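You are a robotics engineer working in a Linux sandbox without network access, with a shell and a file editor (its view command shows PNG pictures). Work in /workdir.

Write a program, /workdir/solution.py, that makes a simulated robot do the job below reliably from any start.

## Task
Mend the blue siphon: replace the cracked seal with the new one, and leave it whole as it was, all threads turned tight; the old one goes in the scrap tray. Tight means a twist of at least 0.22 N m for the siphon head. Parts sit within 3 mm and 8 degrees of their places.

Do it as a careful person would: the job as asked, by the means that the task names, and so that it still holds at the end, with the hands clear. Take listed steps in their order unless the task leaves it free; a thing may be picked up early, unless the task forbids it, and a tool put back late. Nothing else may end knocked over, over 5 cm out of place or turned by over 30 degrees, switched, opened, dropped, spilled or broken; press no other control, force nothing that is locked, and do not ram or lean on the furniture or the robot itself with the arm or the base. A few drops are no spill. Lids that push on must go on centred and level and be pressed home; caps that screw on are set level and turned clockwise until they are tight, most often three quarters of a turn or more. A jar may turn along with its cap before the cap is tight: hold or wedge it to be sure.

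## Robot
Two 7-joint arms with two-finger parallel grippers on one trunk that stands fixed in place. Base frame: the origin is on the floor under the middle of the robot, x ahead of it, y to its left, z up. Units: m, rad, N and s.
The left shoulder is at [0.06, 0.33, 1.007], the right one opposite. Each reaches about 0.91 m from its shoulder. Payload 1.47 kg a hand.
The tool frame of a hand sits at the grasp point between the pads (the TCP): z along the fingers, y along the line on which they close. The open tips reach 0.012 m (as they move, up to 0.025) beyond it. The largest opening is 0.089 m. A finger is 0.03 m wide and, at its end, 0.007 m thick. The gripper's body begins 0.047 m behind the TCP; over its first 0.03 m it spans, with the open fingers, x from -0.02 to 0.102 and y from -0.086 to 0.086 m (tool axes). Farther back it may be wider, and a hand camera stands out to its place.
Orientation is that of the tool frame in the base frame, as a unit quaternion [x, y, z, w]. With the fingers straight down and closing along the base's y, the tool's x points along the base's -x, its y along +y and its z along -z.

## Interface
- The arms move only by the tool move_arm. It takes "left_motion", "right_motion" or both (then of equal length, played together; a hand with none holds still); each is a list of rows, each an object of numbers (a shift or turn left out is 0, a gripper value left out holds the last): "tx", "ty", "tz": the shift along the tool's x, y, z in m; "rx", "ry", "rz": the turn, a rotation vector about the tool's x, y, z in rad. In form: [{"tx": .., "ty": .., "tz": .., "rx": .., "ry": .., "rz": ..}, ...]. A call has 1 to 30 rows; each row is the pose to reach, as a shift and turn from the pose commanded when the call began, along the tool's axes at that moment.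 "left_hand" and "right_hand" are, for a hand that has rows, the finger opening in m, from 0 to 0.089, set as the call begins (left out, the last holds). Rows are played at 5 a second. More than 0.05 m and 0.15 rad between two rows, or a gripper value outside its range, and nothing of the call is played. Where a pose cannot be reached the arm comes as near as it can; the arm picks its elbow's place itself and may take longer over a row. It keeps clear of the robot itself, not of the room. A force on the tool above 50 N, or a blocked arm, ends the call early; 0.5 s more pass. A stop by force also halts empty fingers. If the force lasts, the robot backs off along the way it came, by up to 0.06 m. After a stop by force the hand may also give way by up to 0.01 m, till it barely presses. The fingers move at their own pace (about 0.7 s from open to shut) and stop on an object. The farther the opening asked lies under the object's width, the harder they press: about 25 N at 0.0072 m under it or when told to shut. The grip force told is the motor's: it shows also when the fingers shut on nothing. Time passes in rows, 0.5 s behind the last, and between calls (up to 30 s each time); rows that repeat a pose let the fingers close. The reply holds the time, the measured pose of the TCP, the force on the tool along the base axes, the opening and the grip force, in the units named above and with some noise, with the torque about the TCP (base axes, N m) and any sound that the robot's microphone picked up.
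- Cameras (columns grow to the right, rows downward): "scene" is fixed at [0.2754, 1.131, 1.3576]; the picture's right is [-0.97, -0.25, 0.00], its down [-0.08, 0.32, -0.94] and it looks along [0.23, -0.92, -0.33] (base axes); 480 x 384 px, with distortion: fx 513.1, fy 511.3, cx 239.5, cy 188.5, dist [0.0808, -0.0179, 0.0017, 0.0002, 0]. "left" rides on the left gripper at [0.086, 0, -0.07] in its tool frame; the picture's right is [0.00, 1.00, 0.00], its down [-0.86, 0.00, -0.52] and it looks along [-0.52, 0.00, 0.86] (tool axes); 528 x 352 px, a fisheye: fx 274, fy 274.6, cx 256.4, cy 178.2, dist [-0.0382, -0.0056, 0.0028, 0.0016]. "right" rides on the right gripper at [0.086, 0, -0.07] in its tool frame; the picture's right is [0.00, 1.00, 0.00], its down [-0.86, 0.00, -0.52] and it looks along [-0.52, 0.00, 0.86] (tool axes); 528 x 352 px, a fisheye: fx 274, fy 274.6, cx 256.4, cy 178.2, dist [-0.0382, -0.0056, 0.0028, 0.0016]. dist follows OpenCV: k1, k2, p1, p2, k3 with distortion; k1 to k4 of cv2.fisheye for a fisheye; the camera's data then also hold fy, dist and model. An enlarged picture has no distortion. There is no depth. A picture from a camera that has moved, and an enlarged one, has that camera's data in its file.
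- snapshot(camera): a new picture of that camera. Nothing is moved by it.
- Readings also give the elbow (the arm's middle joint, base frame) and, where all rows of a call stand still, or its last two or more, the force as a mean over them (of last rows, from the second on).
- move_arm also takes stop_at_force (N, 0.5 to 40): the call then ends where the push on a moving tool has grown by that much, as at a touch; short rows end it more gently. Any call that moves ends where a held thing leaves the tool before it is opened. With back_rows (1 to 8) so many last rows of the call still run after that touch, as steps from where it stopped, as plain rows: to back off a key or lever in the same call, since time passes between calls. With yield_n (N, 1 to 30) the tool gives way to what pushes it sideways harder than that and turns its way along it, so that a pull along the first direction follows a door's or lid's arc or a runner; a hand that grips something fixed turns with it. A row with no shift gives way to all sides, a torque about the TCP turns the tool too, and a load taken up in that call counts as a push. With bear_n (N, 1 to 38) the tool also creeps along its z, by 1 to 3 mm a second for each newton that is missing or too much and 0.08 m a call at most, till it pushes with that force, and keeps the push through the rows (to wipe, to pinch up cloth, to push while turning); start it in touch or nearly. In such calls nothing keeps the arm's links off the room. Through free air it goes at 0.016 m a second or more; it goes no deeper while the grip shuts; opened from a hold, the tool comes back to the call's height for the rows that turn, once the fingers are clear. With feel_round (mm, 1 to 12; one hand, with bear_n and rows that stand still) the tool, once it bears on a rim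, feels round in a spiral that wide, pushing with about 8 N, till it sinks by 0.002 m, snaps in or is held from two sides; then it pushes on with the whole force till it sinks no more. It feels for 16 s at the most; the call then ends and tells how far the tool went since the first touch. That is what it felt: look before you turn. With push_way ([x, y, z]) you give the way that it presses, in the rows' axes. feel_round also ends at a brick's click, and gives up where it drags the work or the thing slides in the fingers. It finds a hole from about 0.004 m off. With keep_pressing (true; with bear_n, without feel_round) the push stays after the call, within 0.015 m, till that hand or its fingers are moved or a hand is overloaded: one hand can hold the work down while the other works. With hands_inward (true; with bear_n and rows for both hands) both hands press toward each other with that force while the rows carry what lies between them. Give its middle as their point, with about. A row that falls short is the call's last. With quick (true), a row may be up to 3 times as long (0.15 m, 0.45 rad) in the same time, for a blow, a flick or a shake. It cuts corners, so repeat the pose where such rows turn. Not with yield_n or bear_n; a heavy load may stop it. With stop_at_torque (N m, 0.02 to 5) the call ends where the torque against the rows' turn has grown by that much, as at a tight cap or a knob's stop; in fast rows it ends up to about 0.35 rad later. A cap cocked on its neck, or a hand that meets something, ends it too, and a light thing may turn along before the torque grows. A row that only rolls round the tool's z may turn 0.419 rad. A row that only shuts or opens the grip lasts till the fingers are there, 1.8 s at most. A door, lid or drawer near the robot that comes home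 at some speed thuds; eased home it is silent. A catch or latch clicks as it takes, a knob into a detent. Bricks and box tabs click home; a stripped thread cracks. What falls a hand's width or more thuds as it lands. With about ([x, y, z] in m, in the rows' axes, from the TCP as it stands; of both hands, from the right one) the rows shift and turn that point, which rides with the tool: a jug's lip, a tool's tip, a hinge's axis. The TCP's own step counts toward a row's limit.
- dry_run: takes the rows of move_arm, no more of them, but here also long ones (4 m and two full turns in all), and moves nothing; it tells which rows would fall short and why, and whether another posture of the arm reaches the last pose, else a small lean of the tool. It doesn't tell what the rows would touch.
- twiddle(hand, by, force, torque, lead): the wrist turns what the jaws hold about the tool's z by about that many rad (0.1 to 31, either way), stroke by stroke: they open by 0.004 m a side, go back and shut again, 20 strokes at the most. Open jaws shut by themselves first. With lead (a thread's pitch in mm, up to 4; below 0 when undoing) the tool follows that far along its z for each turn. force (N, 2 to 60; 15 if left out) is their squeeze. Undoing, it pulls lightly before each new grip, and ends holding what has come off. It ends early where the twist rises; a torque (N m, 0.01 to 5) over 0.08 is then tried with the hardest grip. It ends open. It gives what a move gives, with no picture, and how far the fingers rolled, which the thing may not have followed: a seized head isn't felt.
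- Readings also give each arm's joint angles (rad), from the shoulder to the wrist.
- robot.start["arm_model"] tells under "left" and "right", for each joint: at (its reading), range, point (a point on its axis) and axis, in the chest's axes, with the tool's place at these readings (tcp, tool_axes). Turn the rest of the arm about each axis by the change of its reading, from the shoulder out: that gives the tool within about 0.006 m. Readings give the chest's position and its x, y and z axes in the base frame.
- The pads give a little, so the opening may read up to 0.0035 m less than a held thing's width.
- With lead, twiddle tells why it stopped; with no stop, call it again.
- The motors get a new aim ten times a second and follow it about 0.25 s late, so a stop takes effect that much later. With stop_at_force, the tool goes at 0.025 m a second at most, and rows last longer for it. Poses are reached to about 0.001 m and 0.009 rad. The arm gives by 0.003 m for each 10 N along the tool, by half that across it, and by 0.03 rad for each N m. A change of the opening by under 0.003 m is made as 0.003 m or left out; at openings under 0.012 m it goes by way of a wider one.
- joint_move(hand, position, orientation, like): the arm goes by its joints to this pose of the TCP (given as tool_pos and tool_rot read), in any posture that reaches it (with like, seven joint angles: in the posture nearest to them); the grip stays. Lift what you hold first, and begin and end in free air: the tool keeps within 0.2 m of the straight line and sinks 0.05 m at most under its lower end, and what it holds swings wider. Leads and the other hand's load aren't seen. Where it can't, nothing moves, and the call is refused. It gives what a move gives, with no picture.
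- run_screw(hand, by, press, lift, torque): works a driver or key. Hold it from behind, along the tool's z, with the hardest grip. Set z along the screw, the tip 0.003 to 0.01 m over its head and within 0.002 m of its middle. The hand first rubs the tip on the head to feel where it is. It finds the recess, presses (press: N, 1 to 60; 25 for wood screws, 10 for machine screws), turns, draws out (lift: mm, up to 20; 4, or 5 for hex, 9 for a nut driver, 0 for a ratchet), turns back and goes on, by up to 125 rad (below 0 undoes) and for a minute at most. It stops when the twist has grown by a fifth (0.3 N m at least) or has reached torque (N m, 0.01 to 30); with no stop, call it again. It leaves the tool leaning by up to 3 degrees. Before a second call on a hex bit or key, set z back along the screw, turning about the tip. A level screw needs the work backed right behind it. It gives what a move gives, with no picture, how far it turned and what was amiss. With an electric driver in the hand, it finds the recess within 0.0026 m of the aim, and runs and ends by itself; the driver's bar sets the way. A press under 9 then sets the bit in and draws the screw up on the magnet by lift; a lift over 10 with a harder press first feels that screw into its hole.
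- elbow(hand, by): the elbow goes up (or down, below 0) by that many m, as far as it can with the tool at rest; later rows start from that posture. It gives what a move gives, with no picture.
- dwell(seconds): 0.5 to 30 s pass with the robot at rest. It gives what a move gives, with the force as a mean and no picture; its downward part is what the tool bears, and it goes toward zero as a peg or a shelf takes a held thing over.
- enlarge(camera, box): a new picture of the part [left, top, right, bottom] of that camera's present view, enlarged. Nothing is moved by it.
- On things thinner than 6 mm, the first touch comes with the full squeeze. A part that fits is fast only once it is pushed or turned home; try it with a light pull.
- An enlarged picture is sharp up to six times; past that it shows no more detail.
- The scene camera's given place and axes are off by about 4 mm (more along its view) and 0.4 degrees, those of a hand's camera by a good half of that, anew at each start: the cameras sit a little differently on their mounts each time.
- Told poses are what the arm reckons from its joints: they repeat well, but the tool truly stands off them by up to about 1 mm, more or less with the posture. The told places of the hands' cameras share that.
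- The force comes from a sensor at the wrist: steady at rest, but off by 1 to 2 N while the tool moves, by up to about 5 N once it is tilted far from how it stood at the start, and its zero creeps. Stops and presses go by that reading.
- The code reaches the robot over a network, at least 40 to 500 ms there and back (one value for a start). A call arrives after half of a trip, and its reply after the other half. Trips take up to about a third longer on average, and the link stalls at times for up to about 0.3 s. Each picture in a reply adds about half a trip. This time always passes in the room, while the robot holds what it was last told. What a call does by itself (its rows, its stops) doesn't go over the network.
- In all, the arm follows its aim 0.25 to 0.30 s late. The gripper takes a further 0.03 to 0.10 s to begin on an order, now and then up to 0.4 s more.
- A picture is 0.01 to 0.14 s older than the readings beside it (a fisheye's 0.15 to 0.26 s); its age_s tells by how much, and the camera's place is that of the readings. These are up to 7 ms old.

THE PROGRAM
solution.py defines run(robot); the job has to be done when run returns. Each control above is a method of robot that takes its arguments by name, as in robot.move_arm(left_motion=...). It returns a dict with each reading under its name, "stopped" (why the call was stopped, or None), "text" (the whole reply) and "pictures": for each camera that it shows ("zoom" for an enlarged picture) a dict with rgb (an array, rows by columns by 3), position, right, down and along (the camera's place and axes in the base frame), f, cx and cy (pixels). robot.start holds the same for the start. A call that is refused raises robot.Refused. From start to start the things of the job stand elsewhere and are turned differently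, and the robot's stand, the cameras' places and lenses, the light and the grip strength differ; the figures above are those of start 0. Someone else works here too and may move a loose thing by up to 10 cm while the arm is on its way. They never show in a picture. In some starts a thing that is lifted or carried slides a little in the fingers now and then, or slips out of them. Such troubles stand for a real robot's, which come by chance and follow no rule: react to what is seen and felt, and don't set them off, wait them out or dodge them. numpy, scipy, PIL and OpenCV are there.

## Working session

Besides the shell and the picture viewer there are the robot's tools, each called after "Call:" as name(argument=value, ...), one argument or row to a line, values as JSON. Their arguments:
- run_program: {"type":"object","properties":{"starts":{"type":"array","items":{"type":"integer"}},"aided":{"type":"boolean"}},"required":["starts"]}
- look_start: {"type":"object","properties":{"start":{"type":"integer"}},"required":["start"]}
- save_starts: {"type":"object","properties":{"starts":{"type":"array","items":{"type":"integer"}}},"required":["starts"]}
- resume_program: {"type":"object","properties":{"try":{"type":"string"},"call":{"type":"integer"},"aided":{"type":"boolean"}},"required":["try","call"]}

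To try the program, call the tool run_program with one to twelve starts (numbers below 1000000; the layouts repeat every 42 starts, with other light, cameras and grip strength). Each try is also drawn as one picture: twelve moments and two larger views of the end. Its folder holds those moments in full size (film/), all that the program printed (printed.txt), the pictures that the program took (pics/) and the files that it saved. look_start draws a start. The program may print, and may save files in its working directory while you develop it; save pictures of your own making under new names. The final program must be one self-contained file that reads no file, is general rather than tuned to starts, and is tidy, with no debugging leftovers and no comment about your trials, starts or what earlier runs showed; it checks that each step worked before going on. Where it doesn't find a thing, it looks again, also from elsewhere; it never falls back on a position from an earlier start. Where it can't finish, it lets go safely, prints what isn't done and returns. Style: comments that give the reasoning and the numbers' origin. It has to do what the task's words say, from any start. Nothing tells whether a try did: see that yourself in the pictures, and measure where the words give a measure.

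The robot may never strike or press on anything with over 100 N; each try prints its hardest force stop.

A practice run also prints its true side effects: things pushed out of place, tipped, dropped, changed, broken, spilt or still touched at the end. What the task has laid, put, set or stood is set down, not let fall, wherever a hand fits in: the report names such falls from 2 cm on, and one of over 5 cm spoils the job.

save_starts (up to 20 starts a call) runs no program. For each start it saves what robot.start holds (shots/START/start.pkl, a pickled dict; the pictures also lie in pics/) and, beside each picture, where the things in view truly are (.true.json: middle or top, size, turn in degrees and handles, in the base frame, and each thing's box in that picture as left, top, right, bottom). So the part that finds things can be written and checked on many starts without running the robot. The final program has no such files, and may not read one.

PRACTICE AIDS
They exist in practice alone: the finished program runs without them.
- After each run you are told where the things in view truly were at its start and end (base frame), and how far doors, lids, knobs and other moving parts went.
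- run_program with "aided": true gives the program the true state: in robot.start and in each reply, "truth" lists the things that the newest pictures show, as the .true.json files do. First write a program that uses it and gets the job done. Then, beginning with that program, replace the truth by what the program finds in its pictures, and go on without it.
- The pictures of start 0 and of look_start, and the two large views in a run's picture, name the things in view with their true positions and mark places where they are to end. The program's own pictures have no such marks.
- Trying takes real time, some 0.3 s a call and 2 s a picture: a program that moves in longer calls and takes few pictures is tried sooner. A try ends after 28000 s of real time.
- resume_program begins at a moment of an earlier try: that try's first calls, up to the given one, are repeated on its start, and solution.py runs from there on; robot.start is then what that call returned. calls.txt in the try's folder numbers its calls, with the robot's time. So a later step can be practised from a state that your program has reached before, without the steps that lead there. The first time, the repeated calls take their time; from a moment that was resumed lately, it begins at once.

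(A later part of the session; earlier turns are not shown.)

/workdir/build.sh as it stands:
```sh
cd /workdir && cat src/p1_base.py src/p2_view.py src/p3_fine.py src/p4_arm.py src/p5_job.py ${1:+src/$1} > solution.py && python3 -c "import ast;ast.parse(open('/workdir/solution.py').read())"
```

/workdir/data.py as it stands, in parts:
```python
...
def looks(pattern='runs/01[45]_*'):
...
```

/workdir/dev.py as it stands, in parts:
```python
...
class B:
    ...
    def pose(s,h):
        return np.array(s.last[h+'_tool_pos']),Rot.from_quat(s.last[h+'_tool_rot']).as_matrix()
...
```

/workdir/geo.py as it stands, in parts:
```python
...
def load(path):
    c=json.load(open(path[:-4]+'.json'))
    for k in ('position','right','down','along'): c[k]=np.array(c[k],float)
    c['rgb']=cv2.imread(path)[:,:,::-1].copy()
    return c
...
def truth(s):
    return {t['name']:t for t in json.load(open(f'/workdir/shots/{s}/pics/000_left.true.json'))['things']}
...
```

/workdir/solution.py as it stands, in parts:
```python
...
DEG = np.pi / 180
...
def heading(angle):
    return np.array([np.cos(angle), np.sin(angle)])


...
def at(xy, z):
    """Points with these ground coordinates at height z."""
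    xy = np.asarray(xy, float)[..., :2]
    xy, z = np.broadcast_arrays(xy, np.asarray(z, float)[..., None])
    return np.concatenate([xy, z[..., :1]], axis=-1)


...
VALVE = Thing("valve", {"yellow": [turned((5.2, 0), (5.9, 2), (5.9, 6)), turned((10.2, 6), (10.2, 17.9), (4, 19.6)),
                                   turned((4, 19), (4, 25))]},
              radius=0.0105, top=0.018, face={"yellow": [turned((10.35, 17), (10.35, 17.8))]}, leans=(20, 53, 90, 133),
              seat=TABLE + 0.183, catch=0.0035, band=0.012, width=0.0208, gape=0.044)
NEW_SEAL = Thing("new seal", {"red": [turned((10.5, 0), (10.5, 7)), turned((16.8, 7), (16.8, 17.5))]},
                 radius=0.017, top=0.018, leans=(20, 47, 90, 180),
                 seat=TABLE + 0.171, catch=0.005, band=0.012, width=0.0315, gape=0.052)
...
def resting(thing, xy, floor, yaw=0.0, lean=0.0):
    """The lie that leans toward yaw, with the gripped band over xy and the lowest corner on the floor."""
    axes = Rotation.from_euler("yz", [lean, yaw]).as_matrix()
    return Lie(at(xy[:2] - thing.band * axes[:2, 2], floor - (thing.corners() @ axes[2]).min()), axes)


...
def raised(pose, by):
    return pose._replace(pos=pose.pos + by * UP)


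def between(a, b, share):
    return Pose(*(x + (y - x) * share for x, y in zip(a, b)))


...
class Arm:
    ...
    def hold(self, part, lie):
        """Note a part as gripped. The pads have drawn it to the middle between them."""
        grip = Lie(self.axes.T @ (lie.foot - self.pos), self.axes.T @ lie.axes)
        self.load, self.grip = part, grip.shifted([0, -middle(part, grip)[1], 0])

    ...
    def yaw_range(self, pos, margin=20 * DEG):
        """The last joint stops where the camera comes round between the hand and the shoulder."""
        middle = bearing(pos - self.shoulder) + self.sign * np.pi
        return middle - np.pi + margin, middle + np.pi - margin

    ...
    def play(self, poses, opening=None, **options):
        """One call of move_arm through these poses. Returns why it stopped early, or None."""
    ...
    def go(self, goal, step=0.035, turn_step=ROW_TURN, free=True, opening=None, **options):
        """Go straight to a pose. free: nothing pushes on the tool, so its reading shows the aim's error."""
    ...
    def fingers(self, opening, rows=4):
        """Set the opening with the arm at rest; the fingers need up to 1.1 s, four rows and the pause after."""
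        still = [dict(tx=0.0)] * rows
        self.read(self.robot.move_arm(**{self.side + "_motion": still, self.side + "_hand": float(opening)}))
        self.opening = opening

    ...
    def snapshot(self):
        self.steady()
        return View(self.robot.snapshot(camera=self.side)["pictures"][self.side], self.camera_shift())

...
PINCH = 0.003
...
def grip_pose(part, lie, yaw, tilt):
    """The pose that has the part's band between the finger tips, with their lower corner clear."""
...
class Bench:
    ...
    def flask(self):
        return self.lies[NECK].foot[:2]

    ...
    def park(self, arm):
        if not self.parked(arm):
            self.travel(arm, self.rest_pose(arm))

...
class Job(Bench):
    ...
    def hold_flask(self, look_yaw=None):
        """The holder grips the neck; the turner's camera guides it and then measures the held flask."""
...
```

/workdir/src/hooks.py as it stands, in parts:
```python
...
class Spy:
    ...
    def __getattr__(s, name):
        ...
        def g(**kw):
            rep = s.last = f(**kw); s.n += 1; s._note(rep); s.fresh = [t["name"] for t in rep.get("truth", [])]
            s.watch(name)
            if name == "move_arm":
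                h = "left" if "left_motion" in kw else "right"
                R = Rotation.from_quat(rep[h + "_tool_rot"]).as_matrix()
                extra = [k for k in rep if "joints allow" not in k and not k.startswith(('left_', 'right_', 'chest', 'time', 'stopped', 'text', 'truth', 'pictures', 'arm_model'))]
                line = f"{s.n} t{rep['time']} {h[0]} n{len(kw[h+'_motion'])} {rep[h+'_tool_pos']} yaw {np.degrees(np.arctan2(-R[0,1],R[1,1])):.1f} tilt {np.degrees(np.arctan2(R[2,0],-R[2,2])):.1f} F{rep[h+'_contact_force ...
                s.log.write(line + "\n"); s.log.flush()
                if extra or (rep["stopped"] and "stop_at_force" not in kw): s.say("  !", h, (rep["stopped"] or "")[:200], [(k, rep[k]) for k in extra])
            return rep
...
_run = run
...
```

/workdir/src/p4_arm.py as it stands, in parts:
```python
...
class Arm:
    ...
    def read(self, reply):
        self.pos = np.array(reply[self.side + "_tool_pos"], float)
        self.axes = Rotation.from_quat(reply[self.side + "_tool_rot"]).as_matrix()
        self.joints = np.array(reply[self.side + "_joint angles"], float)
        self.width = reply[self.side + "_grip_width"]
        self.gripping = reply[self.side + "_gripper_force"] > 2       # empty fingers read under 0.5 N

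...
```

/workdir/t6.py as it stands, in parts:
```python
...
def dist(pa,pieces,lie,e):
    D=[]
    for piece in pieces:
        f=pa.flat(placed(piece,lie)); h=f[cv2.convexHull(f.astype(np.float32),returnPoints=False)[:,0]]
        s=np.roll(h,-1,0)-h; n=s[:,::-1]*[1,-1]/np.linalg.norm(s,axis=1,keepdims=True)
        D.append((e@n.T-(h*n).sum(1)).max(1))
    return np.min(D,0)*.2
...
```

View /workdir/my/m73.png

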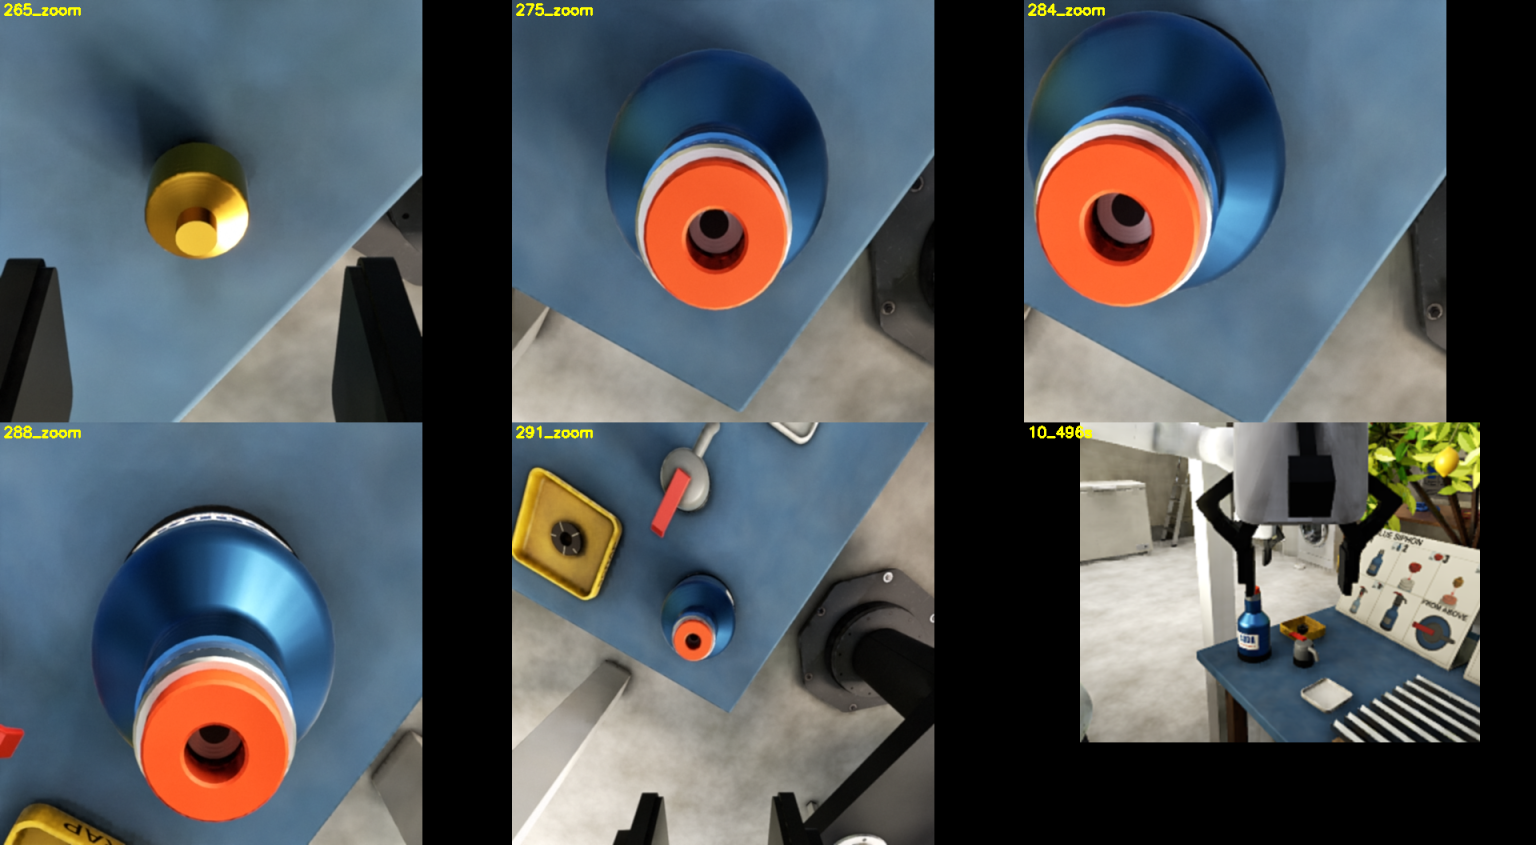

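```bash
cd /workdir; cat > t25.py <<'E'
import json,glob
for d in sorted(glob.glob('runs/034_*')+glob.glob('runs/043_*')+glob.glob('runs/057_*')+glob.glob('runs/058_*')):
    try: L=json.load(open(d+'/looks.json'))
    except: continue
    fl=[l['truth']['yaw'] for l in L if l['kind']=='flask' and l['truth']]
    se=[l['truth']['yaw'] for l in L if l['kind']=='new seal' and l['truth'] and l['truth']['centre'][2]>.9]
    if fl and se:
        r=[round((s-fl[-1]+15)%30-15) for s in se]
        print(d[5:],fl[-1],se,r)
E
python3 t25.py; python3 -c "import mujoco; print(mujoco.__version__)"
```

```text
034_start37 -79.0 [-72.0, -72.0] [7, 7]
034_start42 -98.0 [-95.0, -95.0] [3, 3]
034_start43 -101.0 [-81.0, -81.0] [-10, -10]
034_start45 -96.0 [-53.0, -53.0] [13, 13]
034_start47 -113.0 [-62.0, -62.0] [-9, -9]
034_start48 -83.0 [-73.0] [10]
034_start49 -115.0 [-107.0, -107.0] [8, 8]
034_start50 -98.0 [-109.0, -109.0] [-11, -11]
034_start51 -113.0 [-121.0, -121.0] [-8, -8]
034_start52 -54.0 [-73.0, -73.0] [11, 11]
043_start53 -58.0 [-77.0, -77.0] [11, 11]
043_start54 -109.0 [-76.0, -76.0] [3, 3]
043_start55 -83.0 [-86.0, -86.0] [-3, -3]
043_start56 -69.0 [-73.0, -73.0, -70.0, -70.0, -70.0, -70.0, -70.0, -68.0, -68.0, -69.0] [-4, -4, -1, -1, -1, -1, -1, 1, 1, 0]
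043_start57 -91.0 [-80.0, -80.0] [11, 11]
043_start58 -60.0 [-88.0, -88.0] [2, 2]
043_start59 -68.0 [-92.0, -92.0] [6, 6]
043_start60 -88.0 [-93.0, -93.0] [-5, -5]
043_start61 -66.0 [-90.0, -90.0] [6, 6]
043_start62 -120.0 [-91.0, -91.0] [-1, -1]
043_start63 -77.0 [-67.0, -67.0] [10, 10]
043_start64 -46.0 [-110.0, -110.0] [-4, -4]
057_start53 -58.0 [-77.0, -77.0] [11, 11]
057_start54 -109.0 [-79.0, -79.0] [0, 0]
057_start55 -84.0 [-85.0, -85.0] [-1, -1]
057_start56 -69.0 [-73.0, -73.0] [-4, -4]
057_start57 -91.0 [-81.0, -81.0] [10, 10]
057_start58 -60.0 [-89.0, -89.0] [1, 1]
057_start59 -67.0 [-92.0, -92.0] [5, 5]
057_start60 -88.0 [-94.0, -94.0] [-6, -6]
057_start61 -66.0 [-87.0, -87.0] [9, 9]
057_start62 -120.0 [-81.0, -81.0] [9, 9]
057_start63 -77.0 [-67.0, -67.0] [10, 10]
057_start64 -46.0 [-113.0, -113.0] [-7, -7]
058_start65 -111.0 [-102.0, -102.0] [9, 9]
058_start66 -89.0 [-60.0, -60.0] [-1, -1]
058_start67 -92.0 [-91.0, -91.0] [1, 1]
058_start68 -84.0 [-96.0, -96.0] [-12, -12]
058_start69 -82.0 [-105.0, -105.0] [7, 7]
058_start70 -122.0 [-127.0, -127.0] [-5, -5]
058_start71 -113.0 [-91.0, -91.0] [-8, -8]
058_start72 -118.0 [-78.0, -78.0] [10, 10]
058_start73 -56.0 [-81.0, -81.0] [5, 5]
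058_start74 -83.0 [-106.0, -106.0] [7, 7]
058_start75 -119.0 [-63.0, -63.0] [-4, -4]
058_start76 -95.0 [-105.0, -105.0] [-10, -10]
3.10.0
```

```bash
cd /workdir; cat > toy.py <<'E'
import mujoco, numpy as np, sys
from scipy.spatial.transform import Rotation as R
def ring(N,ri,ro,z0,z1,wide='out'):
    o=''
    for k in range(N):
        a=2*np.pi*k/N; rm=(ri+ro)/2; w={'out':ro,'mid':rm}[wide]*np.tan(np.pi/N)
        o+=f'<geom type="box" size="{(ro-ri)/2e3} {w/1e3} {(z1-z0)/2e3}" pos="{rm*np.cos(a)/1e3} {rm*np.sin(a)/1e3} {(z0+z1)/2e3}" euler="0 0 {np.degrees(a)}"/>'
    return o
def model(N,N2,flags=''):
    return mujoco.MjModel.from_xml_string(f'''<mujoco><option><flag {flags}/></option><worldbody>
<body name="f" pos="0 0 0"><freejoint/>{ring(N2,11.7,20,-9,0)}</body>
<body name="s"><freejoint/>{ring(N,6.7,10.5,-7,0)}{ring(N,6.7,17,0,11)}</body>
<body name="v"><freejoint/><geom type="cylinder" size=".006 .003" pos="0 0 -.003"/><geom type="cylinder" size=".0105 .006" pos="0 0 .006"/></body>
</worldbody></mujoco>''')
rng=np.random.default_rng(0)
for N,N2 in ((12,12),(16,16),(12,16)):
    m=model(N,N2); d=mujoco.MjData(m)
    ev=[]; n=int(sys.argv[1])
    for i in range(n):
        yaw=rng.uniform(-15,15); ts=10**rng.uniform(-6,-2.3); pen=10**rng.uniform(-6,-3.7)
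        base=R.from_euler('z',rng.uniform(0,7)); p0=np.array([.5,.1,.918])
        rs=base*R.from_rotvec([*rng.normal(0,ts,2),0])*R.from_euler('z',yaw,degrees=True)
        ps=p0+base.apply([*rng.uniform(-.0008,.0008,2),-pen])
        rv=rs*R.from_rotvec([*rng.normal(0,ts,2),0]); pv=ps+rs.apply([*rng.uniform(-.0005,.0005,2),.011-pen])
        d.qpos[:]=np.r_[p0,base.as_quat(scalar_first=True),ps,rs.as_quat(scalar_first=True),pv,rv.as_quat(scalar_first=True)]
        mujoco.mj_kinematics(m,d); mujoco.mj_collision(m,d)
        if d.ncon:
            k=d.contact.dist.argmin()
            if d.contact.dist[k]<-0.0012:
                g=d.contact.geom[k]; ev.append((yaw,np.log10(ts),np.log10(pen),d.contact.dist[k]*1e3,*m.geom_bodyid[g]))
    ev=np.array(ev); print(N,N2,len(ev))
    if len(ev):
        print(' pairs',np.unique(ev[:,4:],axis=0,return_counts=True)); print(' yaw',np.histogram(ev[:,0],15,(-15,15))[0]); print(' tilt',np.histogram(ev[:,1],8,(-6,-2))[0]); print(' depth',np.percentile(ev[:,3],[0,50,100]))
E
time python3 toy.py 60000
```

```text
12 12 0
16 16 0
12 16 0
real	0m50.561s
user	0m50.034s
sys	0m0.095s
```

```bash
cd /workdir; nproc; cat > toy.py <<'E'
import mujoco, numpy as np, sys
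from multiprocessing import Pool
from scipy.spatial.transform import Rotation as R
def ring(N,ri,ro,z0,z1):
    o=''
    for k in range(N):
        a=2*np.pi*k/N; rm=(ri+ro)/2; w=ro*np.tan(np.pi/N)
        o+=f'<geom type="box" size="{(ro-ri)/2e3} {w/1e3} {(z1-z0)/2e3}" pos="{rm*np.cos(a)/1e3} {rm*np.sin(a)/1e3} {(z0+z1)/2e3}" euler="0 0 {np.degrees(a)}"/>'
    return o
def model(N,N2):
    return mujoco.MjModel.from_xml_string(f'''<mujoco><worldbody>
<body name="f" pos="0 0 0"><freejoint/>{ring(N2,11.7,20,-9,0)}</body>
<body name="s"><freejoint/>{ring(N,6.7,10.5,-7,0)}{ring(N,6.7,17,0,11)}</body>
<body name="v"><freejoint/><geom type="cylinder" size=".006 .003" pos="0 0 -.003"/><geom type="cylinder" size=".0105 .006" pos="0 0 .006"/></body>
</worldbody></mujoco>''')
def job(a):
    N,N2,n,seed=a; rng=np.random.default_rng(seed)
    m=model(N,N2); d=mujoco.MjData(m); ev=[]
    yaw=rng.uniform(-15,15,n); ts=10**rng.uniform(-6,-2.3,n); pen=10**rng.uniform(-6,-3.7,n); Z=np.zeros(n)
    base=R.from_rotvec(np.c_[Z,Z,rng.uniform(0,7,n)]); p0=np.tile([.5,.1,.918],(n,1))
    T=lambda: R.from_rotvec(np.c_[rng.normal(0,1,(n,2))*ts[:,None],Z])
    rs=base*T()*R.from_rotvec(np.c_[Z,Z,np.radians(yaw)])
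    ps=p0+base.apply(np.c_[rng.uniform(-.0009,.0009,(n,2)),-pen])
    rv=rs*T(); pv=ps+rs.apply(np.c_[rng.uniform(-.0005,.0005,(n,2)),.011-pen])
    Q=np.c_[p0,base.as_quat(scalar_first=True),ps,rs.as_quat(scalar_first=True),pv,rv.as_quat(scalar_first=True)]
    for i in range(n):
        d.qpos[:]=Q[i]; mujoco.mj_kinematics(m,d); mujoco.mj_collision(m,d)
        if d.ncon:
            dist=d.contact.dist; k=dist.argmin()
            if dist[k]<-0.0012: ev.append((yaw[i],np.log10(ts[i]),np.log10(pen[i]),dist[k]*1e3,*m.geom_bodyid[d.contact.geom[k]]))
    return ev
if __name__=='__main__':
  for N,N2 in ((12,12),):
    with Pool(int(sys.argv[2])) as p: ev=np.array(sum(p.map(job,[(N,N2,100000,s) for s in range(int(sys.argv[1]))]),[]))
    print(N,N2,len(ev))
    if len(ev):
        print(' pairs',np.unique(ev[:,4:],axis=0,return_counts=True)); print(' yaw',np.histogram(ev[:,0],15,(-15,15))[0]); print(' tilt',np.histogram(ev[:,1],8,(-6,-2))[0]); print(' depth',np.percentile(ev[:,3],[0,50,100]))
E
time timeout 550 python3 toy.py 24 $(nproc)
```

```text
2
12 12 0
real	2m50.502s
user	5m28.958s
sys	0m0.465s
```

```bash
cd /workdir; python3 - <<'E'
s=open('toy.py').read()
s=s.replace("def model(N,N2):",'''MESH=[]
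def ring(N,ri,ro,z0,z1):
    o=''
    for k in range(N):
        v=[(r*np.cos(a)/1e3,r*np.sin(a)/1e3,z/1e3) for r in (ri,ro) for a in (2*np.pi*k/N,2*np.pi*(k+1)/N) for z in (z0,z1)]
        MESH.append(f'<mesh name="m{len(MESH)}" vertex="{" ".join(map(str,np.ravel(v)))}"/>'); o+=f'<geom type="mesh" mesh="m{len(MESH)-1}"/>'
    return o
def model(N,N2):
    MESH.clear()''').replace("</worldbody></mujoco>","</worldbody><asset>{''.join(MESH)}</asset></mujoco>").replace("100000","25000")
open('toy2.py','w').write(s)
E
time timeout 550 python3 toy2.py 16 2
```

```text
12 12 0
real	0m35.353s
user	1m8.896s
sys	0m0.136s
```

```bash
cd /workdir; cat > src/x_c.py <<'E'
class Done(Exception): pass
def experiment(j):
    r = j.robot; arm = j.turner; hold = j.holder
    j.park(hold); arm.fingers(NEW_SEAL.gape); j.hold_flask()
    if not ("new seal" in r.fresh and "brass valve" in r.fresh): r.snapshot(camera="scene")
    xy = j.flask.copy(); mid = np.mean(arm.yaw_range(at(xy, 0))); yaw = np.clip(arm.pose.yaw, mid - 2.0, mid + 2.0)
    names = ("siphon flask", "new seal", "brass valve"); log = open("exp.txt", "w"); out = []
    def rel():
        f, a, b = (r.truth[n] for n in names)
        return np.array([a["yaw"] - f["yaw"], b["yaw"] - f["yaw"], a["tilt"], b["tilt"]])
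    last = [rel()]
    def chk(tag, count=True):
        now = rel(); L = r.last
        extra = [(k, L[k]) for k in L if "joints allow" not in k and not k.startswith(('left_', 'right_', 'chest', 'time', 'stopped', 'text', 'truth', 'pictures', 'arm_model', 'stops so'))]
        kick = count and (np.abs((now - last[0] + 180) % 360 - 180).max() > 2.5 or bool(L["stopped"]))
        st = " | ".join("%d,%d,%d y%d t%d" % (*np.rint(np.array(t["centre"]) * 1000), t["yaw"], t["tilt"]) for t in (r.truth[n] for n in names))
        log.write("%s %d %s %d F%s H%s %s %s %s\n" % ("KICK" if kick else "ok", r.n, tag, last[0][0], L[arm.side + "_contact_force"], L[hold.side + "_contact_force"], st, (L["stopped"] or "")[:80], extra or "")); log.flush()
        if kick: out.append((tag, int(last[0][0]), ((now - last[0] + 180) % 360 - 180).astype(int).tolist(), bool(L["stopped"])))
        last[0] = now
        if now[2:].max() > 12 or abs(r.truth["new seal"]["centre"][2] - .92) > .0035 or abs(r.truth["brass valve"]["centre"][2] - .936) > .0035: raise Done
    done = 0
    try:
        for level in (15, 9, 2, -9, 15, -3):
            turn = -((last[0][0] - level + 15) % 30 - 15) * DEG
            p = grip_pose(NEW_SEAL, resting(NEW_SEAL, xy, NEW_SEAL.seat), yaw - turn / 2, 0.0); q = p._replace(yaw=yaw + turn / 2)
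            if not done: arm.go(raised(p, 0.05))
            arm.go(raised(p, 0.012), step=0.01, opening=NEW_SEAL.gape); arm.go(p, step=0.004); arm.fingers(NEW_SEAL.width - PINCH)
            arm.play([raised(between(p, q, s), z) for s, z in ((0, .001), (0, .002), (.33, .002), (.67, .002), (1, .002), (1, .002), (1, .001), (1, 0), (1, -.0003))])
            arm.fingers(NEW_SEAL.width + 0.012); chk("turned", False)
            vp = grip_pose(VALVE, resting(VALVE, xy, VALVE.seat), q.yaw, 0.0)
            arm.go(vp, step=0.004); arm.fingers(VALVE.width - PINCH); chk("grip", False)
            for k in range(5):
                arm.play([raised(vp, z / 1000) for z in [1, 1.5, 0, -1, -1.4, -0.3] * 5]); chk("tap")
            arm.fingers(VALVE.gape); chk("open", False)
            hp = hold.pose
            for k in range(4):
                hold.play([hp._replace(pos=hp.pos + at(0.001 * heading(i * 1.1), 0)) for i in range(29)] + [hp]); chk("shake")
            done += 1
    except Done: pass
    print("blocks", done, out)
    raise Done
def set_head_on(self): experiment(self)
Job.set_head_on = set_head_on
Spy.watch = lambda s, name: None
def run(robot):
    with suppress(Done): _run(Spy(robot))
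E
sed -i "s/'pictures', 'arm_model'))\]/'pictures', 'arm_model', 'stops so'))]/" src/hooks.py
sh build.sh hooks.py; cat src/x_c.py >> solution.py; python3 -c "
import ast;ast.parse(open('solution.py').read())"
```

```text
(no output)
```

Call:
run_program(
  starts=[77,78,79,80,81,82,83,84,85,86,87,88],
  aided=true,
)

```text
start 77: the program ran to its end; ended at 669 s after 292 calls; force stops 0; side effects: ss valve on the floor; ss bottle is still touched; picture: runs/059_start77/film.png
truly, at the start (base frame, m): siphon flask middle [0.642, -0.077, 0.829], turned -122.0 degrees; new seal middle [0.666, -0.21, 0.753], turned -78.0 degrees; siphon head middle [0.642, -0.077, 0.938], turned -122.0 degrees; scrap top [0.74, 0.055, 0.744], turned -90.0 degrees; grate bar middle [0.534, -0.38, 0.757], turned 0.0 degrees; grate bar middle [0.57, -0.38, 0.757], turned 0.0 degrees; grate bar middle [0.606, -0.38, 0.757], turned 0.0 degrees; grate bar middle [0.642, -0.38, 0.757], turned 0.0 degrees
truly, at the end (base frame, m): siphon flask middle [0.641, -0.077, 0.829], turned -121.0 degrees; new seal middle [0.64, -0.077, 0.92], turned -88.0 degrees; brass valve middle [1.278, 0.914, 0.01], turned -114.0 degrees; siphon head middle [0.536, 0.025, 0.775], turned -84.0 degrees; cracked seal middle [0.74, 0.054, 0.753], turned -120.0 degrees; scrap top [0.74, 0.055, 0.744], turned -90.0 degrees; scrap tray middle [0.74, 0.055, 0.754], turned -90.0 degrees; spares dish middle [0.688, -0.229, 0.746], turned -72.0 degrees; siphon leaflet middle [0.968, -0.096, 0.873], turned -89.0 degrees; grate bar middle [0.642, -0.38, 0.757], turned 0.0 degrees; grate bar middle [0.606, -0.38, 0.757], turned 0.0 degrees; grate bar middle [0.678, -0.38, 0.757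], turned 0.0 degrees; bar rest middle [0.66, -0.38, 0.746], turned -90.0 degrees; grate bar middle [0.57, -0.38, 0.757], turned 0.0 degrees; grate bar middle [0.714, -0.38, 0.757], turned 0.0 degrees; grate bar middle [0.534, -0.38, 0.757], turned 0.0 degrees
blocks 2 []

start 78: the program ran to its end; ended at 901 s after 337 calls; force stops 0; side effects: ss bottle is still touched; picture: runs/059_start78/film.png
truly, at the start (base frame, m): siphon flask middle [0.4, 0.14, 0.829], turned -56.0 degrees; new seal middle [0.489, 0.0, 0.753], turned -127.0 degrees; siphon head middle [0.401, 0.139, 0.938], turned -56.0 degrees; scrap top [0.59, 0.205, 0.744], turned -90.0 degrees
truly, at the end (base frame, m): siphon flask middle [0.403, 0.14, 0.83], turned -53.0 degrees; new seal middle [0.404, 0.14, 0.921], turned -145.0 degrees; brass valve middle [0.405, 0.14, 0.936], turned -85.0 degrees; siphon head middle [0.648, 0.039, 0.775], turned -45.0 degrees; cracked seal middle [0.591, 0.205, 0.753], turned -58.0 degrees; scrap top [0.59, 0.205, 0.744], turned -90.0 degrees; spares dish middle [0.49, 0.0, 0.746], turned -127.0 degrees; scrap tray middle [0.59, 0.205, 0.754], turned -90.0 degrees; grate bar middle [0.42, -0.23, 0.757], turned 0.0 degrees; grate bar middle [0.384, -0.23, 0.757], turned 0.0 degrees; grate bar middle [0.456, -0.23, 0.757], turned 0.0 degrees; grate bar middle [0.492, -0.23, 0.757], turned 0.0 degrees; bar rest middle [0.51, -0.23, 0.746], turned -90.0 degrees; grate bar middle [0.528, -0.23, 0.757], turned 0.0 degrees; grate bar middle [0.564, -0.23, 0.757], turned 0.0 degrees; grate bar middle [0.6, -0.23, 0.757], turned 0.0 degrees
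blocks 6 []

start 79: the program ran to its end; ended at 398 s after 232 calls; force stops 0; side effects: none; picture: runs/059_start79/film.png
truly, at the start (base frame, m): siphon flask middle [0.606, -0.12, 0.829], turned -78.0 degrees; new seal middle [0.691, -0.256, 0.753], turned -76.0 degrees; siphon head middle [0.606, -0.121, 0.938], turned -78.0 degrees; scrap top [0.756, -0.096, 0.744], turned 99.0 degrees
truly, at the end (base frame, m): siphon flask middle [0.605, -0.12, 0.829], turned -79.0 degrees; new seal middle [0.605, -0.119, 0.92], turned -76.0 degrees; brass valve middle [0.605, -0.119, 0.936], turned -78.0 degrees; siphon head middle [0.577, 0.011, 0.775], turned -36.0 degrees; cracked seal middle [0.756, -0.096, 0.753], turned 159.0 degrees; scrap top [0.756, -0.096, 0.744], turned 99.0 degrees
Stopped: there is no way to the flask's neck for the holding hand.
Not done: the head back on, tight.

start 80: the program ran to its end; ended at 440 s after 249 calls; force stops 0; side effects: ss bottle is still touched; picture: runs/059_start80/film.png
truly, at the start (base frame, m): siphon flask middle [0.451, -0.012, 0.829], turned -130.0 degrees; new seal middle [0.428, -0.198, 0.753], turned -106.0 degrees; siphon head middle [0.451, -0.012, 0.938], turned -130.0 degrees; scrap top [0.639, -0.093, 0.744], turned -97.0 degrees; spares dish middle [0.428, -0.198, 0.746], turned -106.0 degrees; grate bar middle [0.434, -0.38, 0.757], turned 0.0 degrees; grate bar middle [0.47, -0.38, 0.757], turned 0.0 degrees
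truly, at the end (base frame, m): siphon flask middle [0.449, -0.012, 0.83], turned -130.0 degrees; new seal middle [0.449, -0.011, 0.921], turned -111.0 degrees; brass valve middle [0.449, -0.02, 0.941], turned -53.0 degrees; siphon head middle [0.588, 0.059, 0.775], turned -92.0 degrees; cracked seal middle [0.637, -0.093, 0.753], turned -136.0 degrees; scrap top [0.639, -0.093, 0.744], turned -97.0 degrees; spares dish middle [0.427, -0.198, 0.746], turned -106.0 degrees; scrap tray middle [0.639, -0.093, 0.754], turned -97.0 degrees; grate bar middle [0.434, -0.38, 0.757], turned 0.0 degrees; grate bar middle [0.47, -0.38, 0.757], turned 0.0 degrees; grate bar middle [0.506, -0.38, 0.757], turned 0.0 degrees; grate bar middle [0.542, -0.38, 0.757], turned 0.0 degrees; siphon leaflet middle [0.844, -0.103, 0.873], turned -91.0 degrees; bar rest middle [0.56, -0.38, 0.746], turned -90.0 degrees; grate bar middle [0.578, -0.38, 0.757], turned 0.0 degrees; grate bar middle [0.614, -0.38, 0.757], turned 0.0 degrees
blocks 0 []

start 81: the program ran to its end; ended at 586 s after 275 calls; force stops 1, the hardest at 50 N; side effects: ss bottle is still touched; ss valve is still touched; picture: runs/059_start81/film.png
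truly, at the start (base frame, m): siphon flask middle [0.499, -0.029, 0.829], turned -40.0 degrees; new seal middle [0.53, -0.205, 0.753], turned -96.0 degrees; siphon head middle [0.5, -0.03, 0.938], turned -40.0 degrees; scrap top [0.672, -0.057, 0.744], turned 168.0 degrees
truly, at the end (base frame, m): siphon flask middle [0.5, -0.029, 0.83], turned -45.0 degrees; new seal middle [0.5, -0.028, 0.921], turned -73.0 degrees; brass valve middle [0.491, -0.021, 0.964], turned 85.0 degrees; siphon head middle [0.596, 0.072, 0.775], turned -4.0 degrees; cracked seal middle [0.672, -0.057, 0.753], turned -21.0 degrees; scrap top [0.672, -0.057, 0.744], turned 168.0 degrees; scrap tray middle [0.672, -0.057, 0.754], turned 168.0 degrees; spares dish middle [0.53, -0.205, 0.746], turned -96.0 degrees; grate bar middle [0.484, -0.38, 0.757], turned 0.0 degrees; grate bar middle [0.52, -0.38, 0.757], turned 0.0 degrees; grate bar middle [0.556, -0.38, 0.757], turned 0.0 degrees; grate bar middle [0.592, -0.38, 0.757], turned 0.0 degrees; bar rest middle [0.61, -0.38, 0.746], turned -90.0 degrees; grate bar middle [0.628, -0.38, 0.757], turned 0.0 degrees; grate bar middle [0.664, -0.38, 0.757], turned 0.0 degrees; grate bar middle [0.7, -0.38, 0.757], turned 0.0 degrees
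blocks 2 [('tap', -57, [29, 131, 1, 72], True)]

start 82: the program ran to its end; ended at 582 s after 287 calls; force stops 0; side effects: ss bottle is still touched; ss valve is still touched; picture: runs/059_start82/film.png
truly, at the start (base frame, m): siphon flask middle [0.588, 0.114, 0.829], turned -64.0 degrees; new seal middle [0.547, -0.041, 0.753], turned -83.0 degrees; siphon head middle [0.589, 0.114, 0.938], turned -64.0 degrees; scrap top [0.74, 0.155, 0.744], turned -90.0 degrees
truly, at the end (base frame, m): siphon flask middle [0.59, 0.111, 0.829], turned -67.0 degrees; new seal middle [0.59, 0.112, 0.92], turned -80.0 degrees; brass valve middle [0.591, 0.116, 0.944], turned -33.0 degrees; siphon head middle [0.688, 0.005, 0.775], turned -100.0 degrees; cracked seal middle [0.741, 0.154, 0.753], turned -67.0 degrees; scrap top [0.74, 0.155, 0.744], turned -90.0 degrees; scrap tray middle [0.74, 0.155, 0.754], turned -90.0 degrees; spares dish middle [0.548, -0.042, 0.746], turned -83.0 degrees; siphon leaflet middle [0.94, -0.003, 0.873], turned -90.0 degrees; grate bar middle [0.606, -0.28, 0.757], turned 0.0 degrees; grate bar middle [0.57, -0.28, 0.757], turned 0.0 degrees; grate bar middle [0.642, -0.28, 0.757], turned 0.0 degrees; grate bar middle [0.534, -0.28, 0.757], turned 0.0 degrees; grate bar middle [0.678, -0.28, 0.757], turned 0.0 degrees; bar rest middle [0.66, -0.28, 0.746], turned -90.0 degrees; grate bar middle [0.714, -0.28, 0.757], turned 0.0 degrees
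blocks 2 []

start 83: the program ran to its end; ended at 330 s after 151 calls; force stops 0; side effects: ss head on the floor; picture: runs/059_start83/film.png
truly, at the start (base frame, m): siphon flask middle [0.562, 0.03, 0.829], turned -60.0 degrees; new seal middle [0.516, -0.109, 0.753], turned -106.0 degrees; siphon head middle [0.563, 0.03, 0.938], turned -60.0 degrees; scrap top [0.69, 0.155, 0.744], turned -90.0 degrees
truly, at the end (base frame, m): siphon flask middle [0.562, 0.03, 0.829], turned -60.0 degrees; new seal middle [0.516, -0.109, 0.753], turned -106.0 degrees; brass valve middle [0.562, 0.03, 0.935], turned -60.0 degrees; siphon head middle [0.503, 0.121, 0.025], turned -1.0 degrees; cracked seal middle [0.562, 0.03, 0.92], turned -60.0 degrees; scrap top [0.69, 0.155, 0.744], turned -90.0 degrees; firebrick middle [0.478, -0.433, 0.751], turned 0.0 degrees; grate bar middle [0.484, -0.28, 0.757], turned 0.0 degrees; firebrick middle [0.478, -0.519, 0.751], turned 0.0 degrees
Stopped: the head is nowhere to be seen.
Not done: the cracked seal into the scrap tray; the new seal into the flask; the valve into the new seal; the head back on, tight.

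start 84: the program ran to its end; ended at 872 s after 334 calls; force stops 0; side effects: ss bottle is still touched; ss valve is still touched; picture: runs/059_start84/film.png
truly, at the start (base frame, m): siphon flask middle [0.612, 0.015, 0.829], turned -98.0 degrees; new seal middle [0.502, -0.105, 0.753], turned -85.0 degrees; siphon head middle [0.612, 0.015, 0.938], turned -98.0 degrees; scrap top [0.69, 0.155, 0.744], turned -90.0 degrees; spares dish middle [0.502, -0.105, 0.746], turned -85.0 degrees; grate bar middle [0.484, -0.28, 0.757], turned 0.0 degrees; grate bar middle [0.52, -0.28, 0.757], turned 0.0 degrees
truly, at the end (base frame, m): siphon flask middle [0.61, 0.015, 0.829], turned -99.0 degrees; new seal middle [0.61, 0.015, 0.92], turned -96.0 degrees; brass valve middle [0.609, 0.018, 0.942], turned -169.0 degrees; siphon head middle [0.492, 0.1, 0.775], turned -58.0 degrees; cracked seal middle [0.69, 0.155, 0.753], turned -93.0 degrees; scrap top [0.69, 0.155, 0.744], turned -90.0 degrees; scrap tray middle [0.69, 0.155, 0.754], turned -90.0 degrees; spares dish middle [0.501, -0.105, 0.746], turned -85.0 degrees; grate bar middle [0.592, -0.28, 0.757], turned 0.0 degrees; grate bar middle [0.628, -0.28, 0.757], turned 0.0 degrees; grate bar middle [0.556, -0.28, 0.757], turned 0.0 degrees; siphon leaflet middle [0.937, 0.017, 0.873], turned -90.0 degrees; grate bar middle [0.664, -0.28, 0.757], turned 0.0 degrees; bar rest middle [0.61, -0.28, 0.746], turned -90.0 degrees; grate bar middle [0.52, -0.28, 0.757], turned 0.0 degrees; grate bar middle [0.7, -0.28, 0.757], turned 0.0 degrees
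blocks 5 [('tap', 16, [3, 0, 0, 0], False), ('tap', -1, [-3, 1, 0, 0], False), ('tap', -4, [7, 14, 0, 15], False)]

start 85: the program ran to its end; ended at 544 s after 264 calls; force stops 0; side effects: ss valve on the floor; ss bottle is still touched; picture: runs/059_start85/film.png
truly, at the start (base frame, m): siphon flask middle [0.473, 0.045, 0.829], turned -103.0 degrees; new seal middle [0.465, -0.098, 0.753], turned -83.0 degrees; siphon head middle [0.473, 0.045, 0.938], turned -103.0 degrees; scrap top [0.64, 0.055, 0.744], turned -90.0 degrees; spares dish middle [0.465, -0.098, 0.746], turned -83.0 degrees
truly, at the end (base frame, m): siphon flask middle [0.476, 0.045, 0.829], turned -102.0 degrees; new seal middle [0.477, 0.046, 0.92], turned -94.0 degrees; brass valve middle [0.514, -0.644, 0.01], turned -52.0 degrees; siphon head middle [0.609, -0.101, 0.775], turned -68.0 degrees; cracked seal middle [0.641, 0.055, 0.753], turned -102.0 degrees; scrap top [0.64, 0.055, 0.744], turned -90.0 degrees; spares dish middle [0.465, -0.098, 0.746], turned -83.0 degrees; scrap tray middle [0.64, 0.055, 0.754], turned -90.0 degrees; siphon leaflet middle [0.834, -0.094, 0.873], turned -93.0 degrees; grate bar middle [0.47, -0.38, 0.757], turned 0.0 degrees; grate bar middle [0.506, -0.38, 0.757], turned 0.0 degrees; grate bar middle [0.434, -0.38, 0.757], turned 0.0 degrees; grate bar middle [0.542, -0.38, 0.757], turned 0.0 degrees
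blocks 1 []

start 86: the program ran to its end; ended at 522 s after 325 calls; force stops 0; side effects: ss bottle is still touched; picture: runs/059_start86/film.png
truly, at the start (base frame, m): siphon flask middle [0.5, 0.188, 0.829], turned -52.0 degrees; new seal middle [0.607, -0.04, 0.753], turned -94.0 degrees; siphon head middle [0.501, 0.187, 0.938], turned -52.0 degrees; scrap top [0.69, 0.205, 0.744], turned -90.0 degrees
truly, at the end (base frame, m): siphon flask middle [0.5, 0.188, 0.829], turned -53.0 degrees; new seal middle [0.5, 0.188, 0.92], turned -94.0 degrees; brass valve middle [0.553, 0.242, 0.75], turned 88.0 degrees; siphon head middle [0.485, 0.048, 0.775], turned -53.0 degrees; scrap top [0.69, 0.205, 0.744], turned -90.0 degrees; scrap tray middle [0.69, 0.205, 0.754], turned -90.0 degrees; spares dish middle [0.607, -0.039, 0.746], turned -94.0 degrees; siphon leaflet middle [0.893, 0.06, 0.873], turned -87.0 degrees; grate bar middle [0.484, -0.23, 0.757], turned 0.0 degrees; grate bar middle [0.52, -0.23, 0.757], turned 0.0 degrees; grate bar middle [0.556, -0.23, 0.757], turned 0.0 degrees; grate bar middle [0.592, -0.23, 0.757], turned 0.0 degrees
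blocks 0 []

start 87: the program ran to its end; ended at 539 s after 271 calls; force stops 0; side effects: ss valve on the floor; ss bottle is still touched; picture: runs/059_start87/film.png
truly, at the start (base frame, m): siphon flask middle [0.525, -0.004, 0.829], turned -96.0 degrees; new seal middle [0.655, -0.091, 0.753], turned -58.0 degrees; siphon head middle [0.525, -0.004, 0.938], turned -96.0 degrees; scrap top [0.69, 0.105, 0.744], turned -90.0 degrees
truly, at the end (base frame, m): siphon flask middle [0.525, -0.004, 0.829], turned -96.0 degrees; new seal middle [0.525, -0.004, 0.92], turned -63.0 degrees; brass valve middle [0.484, -0.957, 0.01], turned 124.0 degrees; siphon head middle [0.496, -0.148, 0.775], turned -57.0 degrees; cracked seal middle [0.69, 0.105, 0.753], turned -100.0 degrees; scrap top [0.69, 0.105, 0.744], turned -90.0 degrees; spares dish middle [0.656, -0.092, 0.746], turned -58.0 degrees; scrap tray middle [0.69, 0.105, 0.754], turned -90.0 degrees; grate bar middle [0.52, -0.33, 0.757], turned 0.0 degrees; grate bar middle [0.556, -0.33, 0.757], turned 0.0 degrees; grate bar middle [0.484, -0.33, 0.757], turned 0.0 degrees; grate bar middle [0.592, -0.33, 0.757], turned 0.0 degrees; bar rest middle [0.61, -0.33, 0.746], turned -90.0 degrees; grate bar middle [0.628, -0.33, 0.757], turned 0.0 degrees; grate bar middle [0.664, -0.33, 0.757], turned 0.0 degrees; grate bar middle [0.7, -0.33, 0.757], turned 0.0 degrees
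blocks 1 []

start 88: the program ran to its end; ended at 591 s after 312 calls; force stops 0; side effects: ss valve on the floor; ss bottle is still touched; picture: runs/059_start88/film.png
truly, at the start (base frame, m): siphon flask middle [0.514, 0.133, 0.829], turned -105.0 degrees; new seal middle [0.448, -0.107, 0.753], turned -103.0 degrees; siphon head middle [0.514, 0.133, 0.938], turned -105.0 degrees; scrap top [0.64, 0.155, 0.744], turned -90.0 degrees
truly, at the end (base frame, m): siphon flask middle [0.513, 0.133, 0.829], turned -104.0 degrees; new seal middle [0.513, 0.135, 0.926], turned -87.0 degrees; brass valve middle [0.089, 0.433, 0.01], turned 144.0 degrees; siphon head middle [0.58, -0.004, 0.775], turned -102.0 degrees; cracked seal middle [0.64, 0.155, 0.753], turned -147.0 degrees; scrap top [0.64, 0.155, 0.744], turned -90.0 degrees; scrap tray middle [0.64, 0.155, 0.754], turned -90.0 degrees; spares dish middle [0.447, -0.107, 0.746], turned -103.0 degrees; siphon leaflet middle [0.838, 0.004, 0.873], turned -91.0 degrees; grate bar middle [0.506, -0.28, 0.757], turned 0.0 degrees; grate bar middle [0.542, -0.28, 0.757], turned 0.0 degrees; grate bar middle [0.47, -0.28, 0.757], turned 0.0 degrees; grate bar middle [0.578, -0.28, 0.757], turned 0.0 degrees; bar rest middle [0.56, -0.28, 0.746], turned -90.0 degrees; grate bar middle [0.434, -0.28, 0.757], turned 0.0 degrees; grate bar middle [0.614, -0.28, 0.757], turned 0.0 degrees
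blocks 1 []
```

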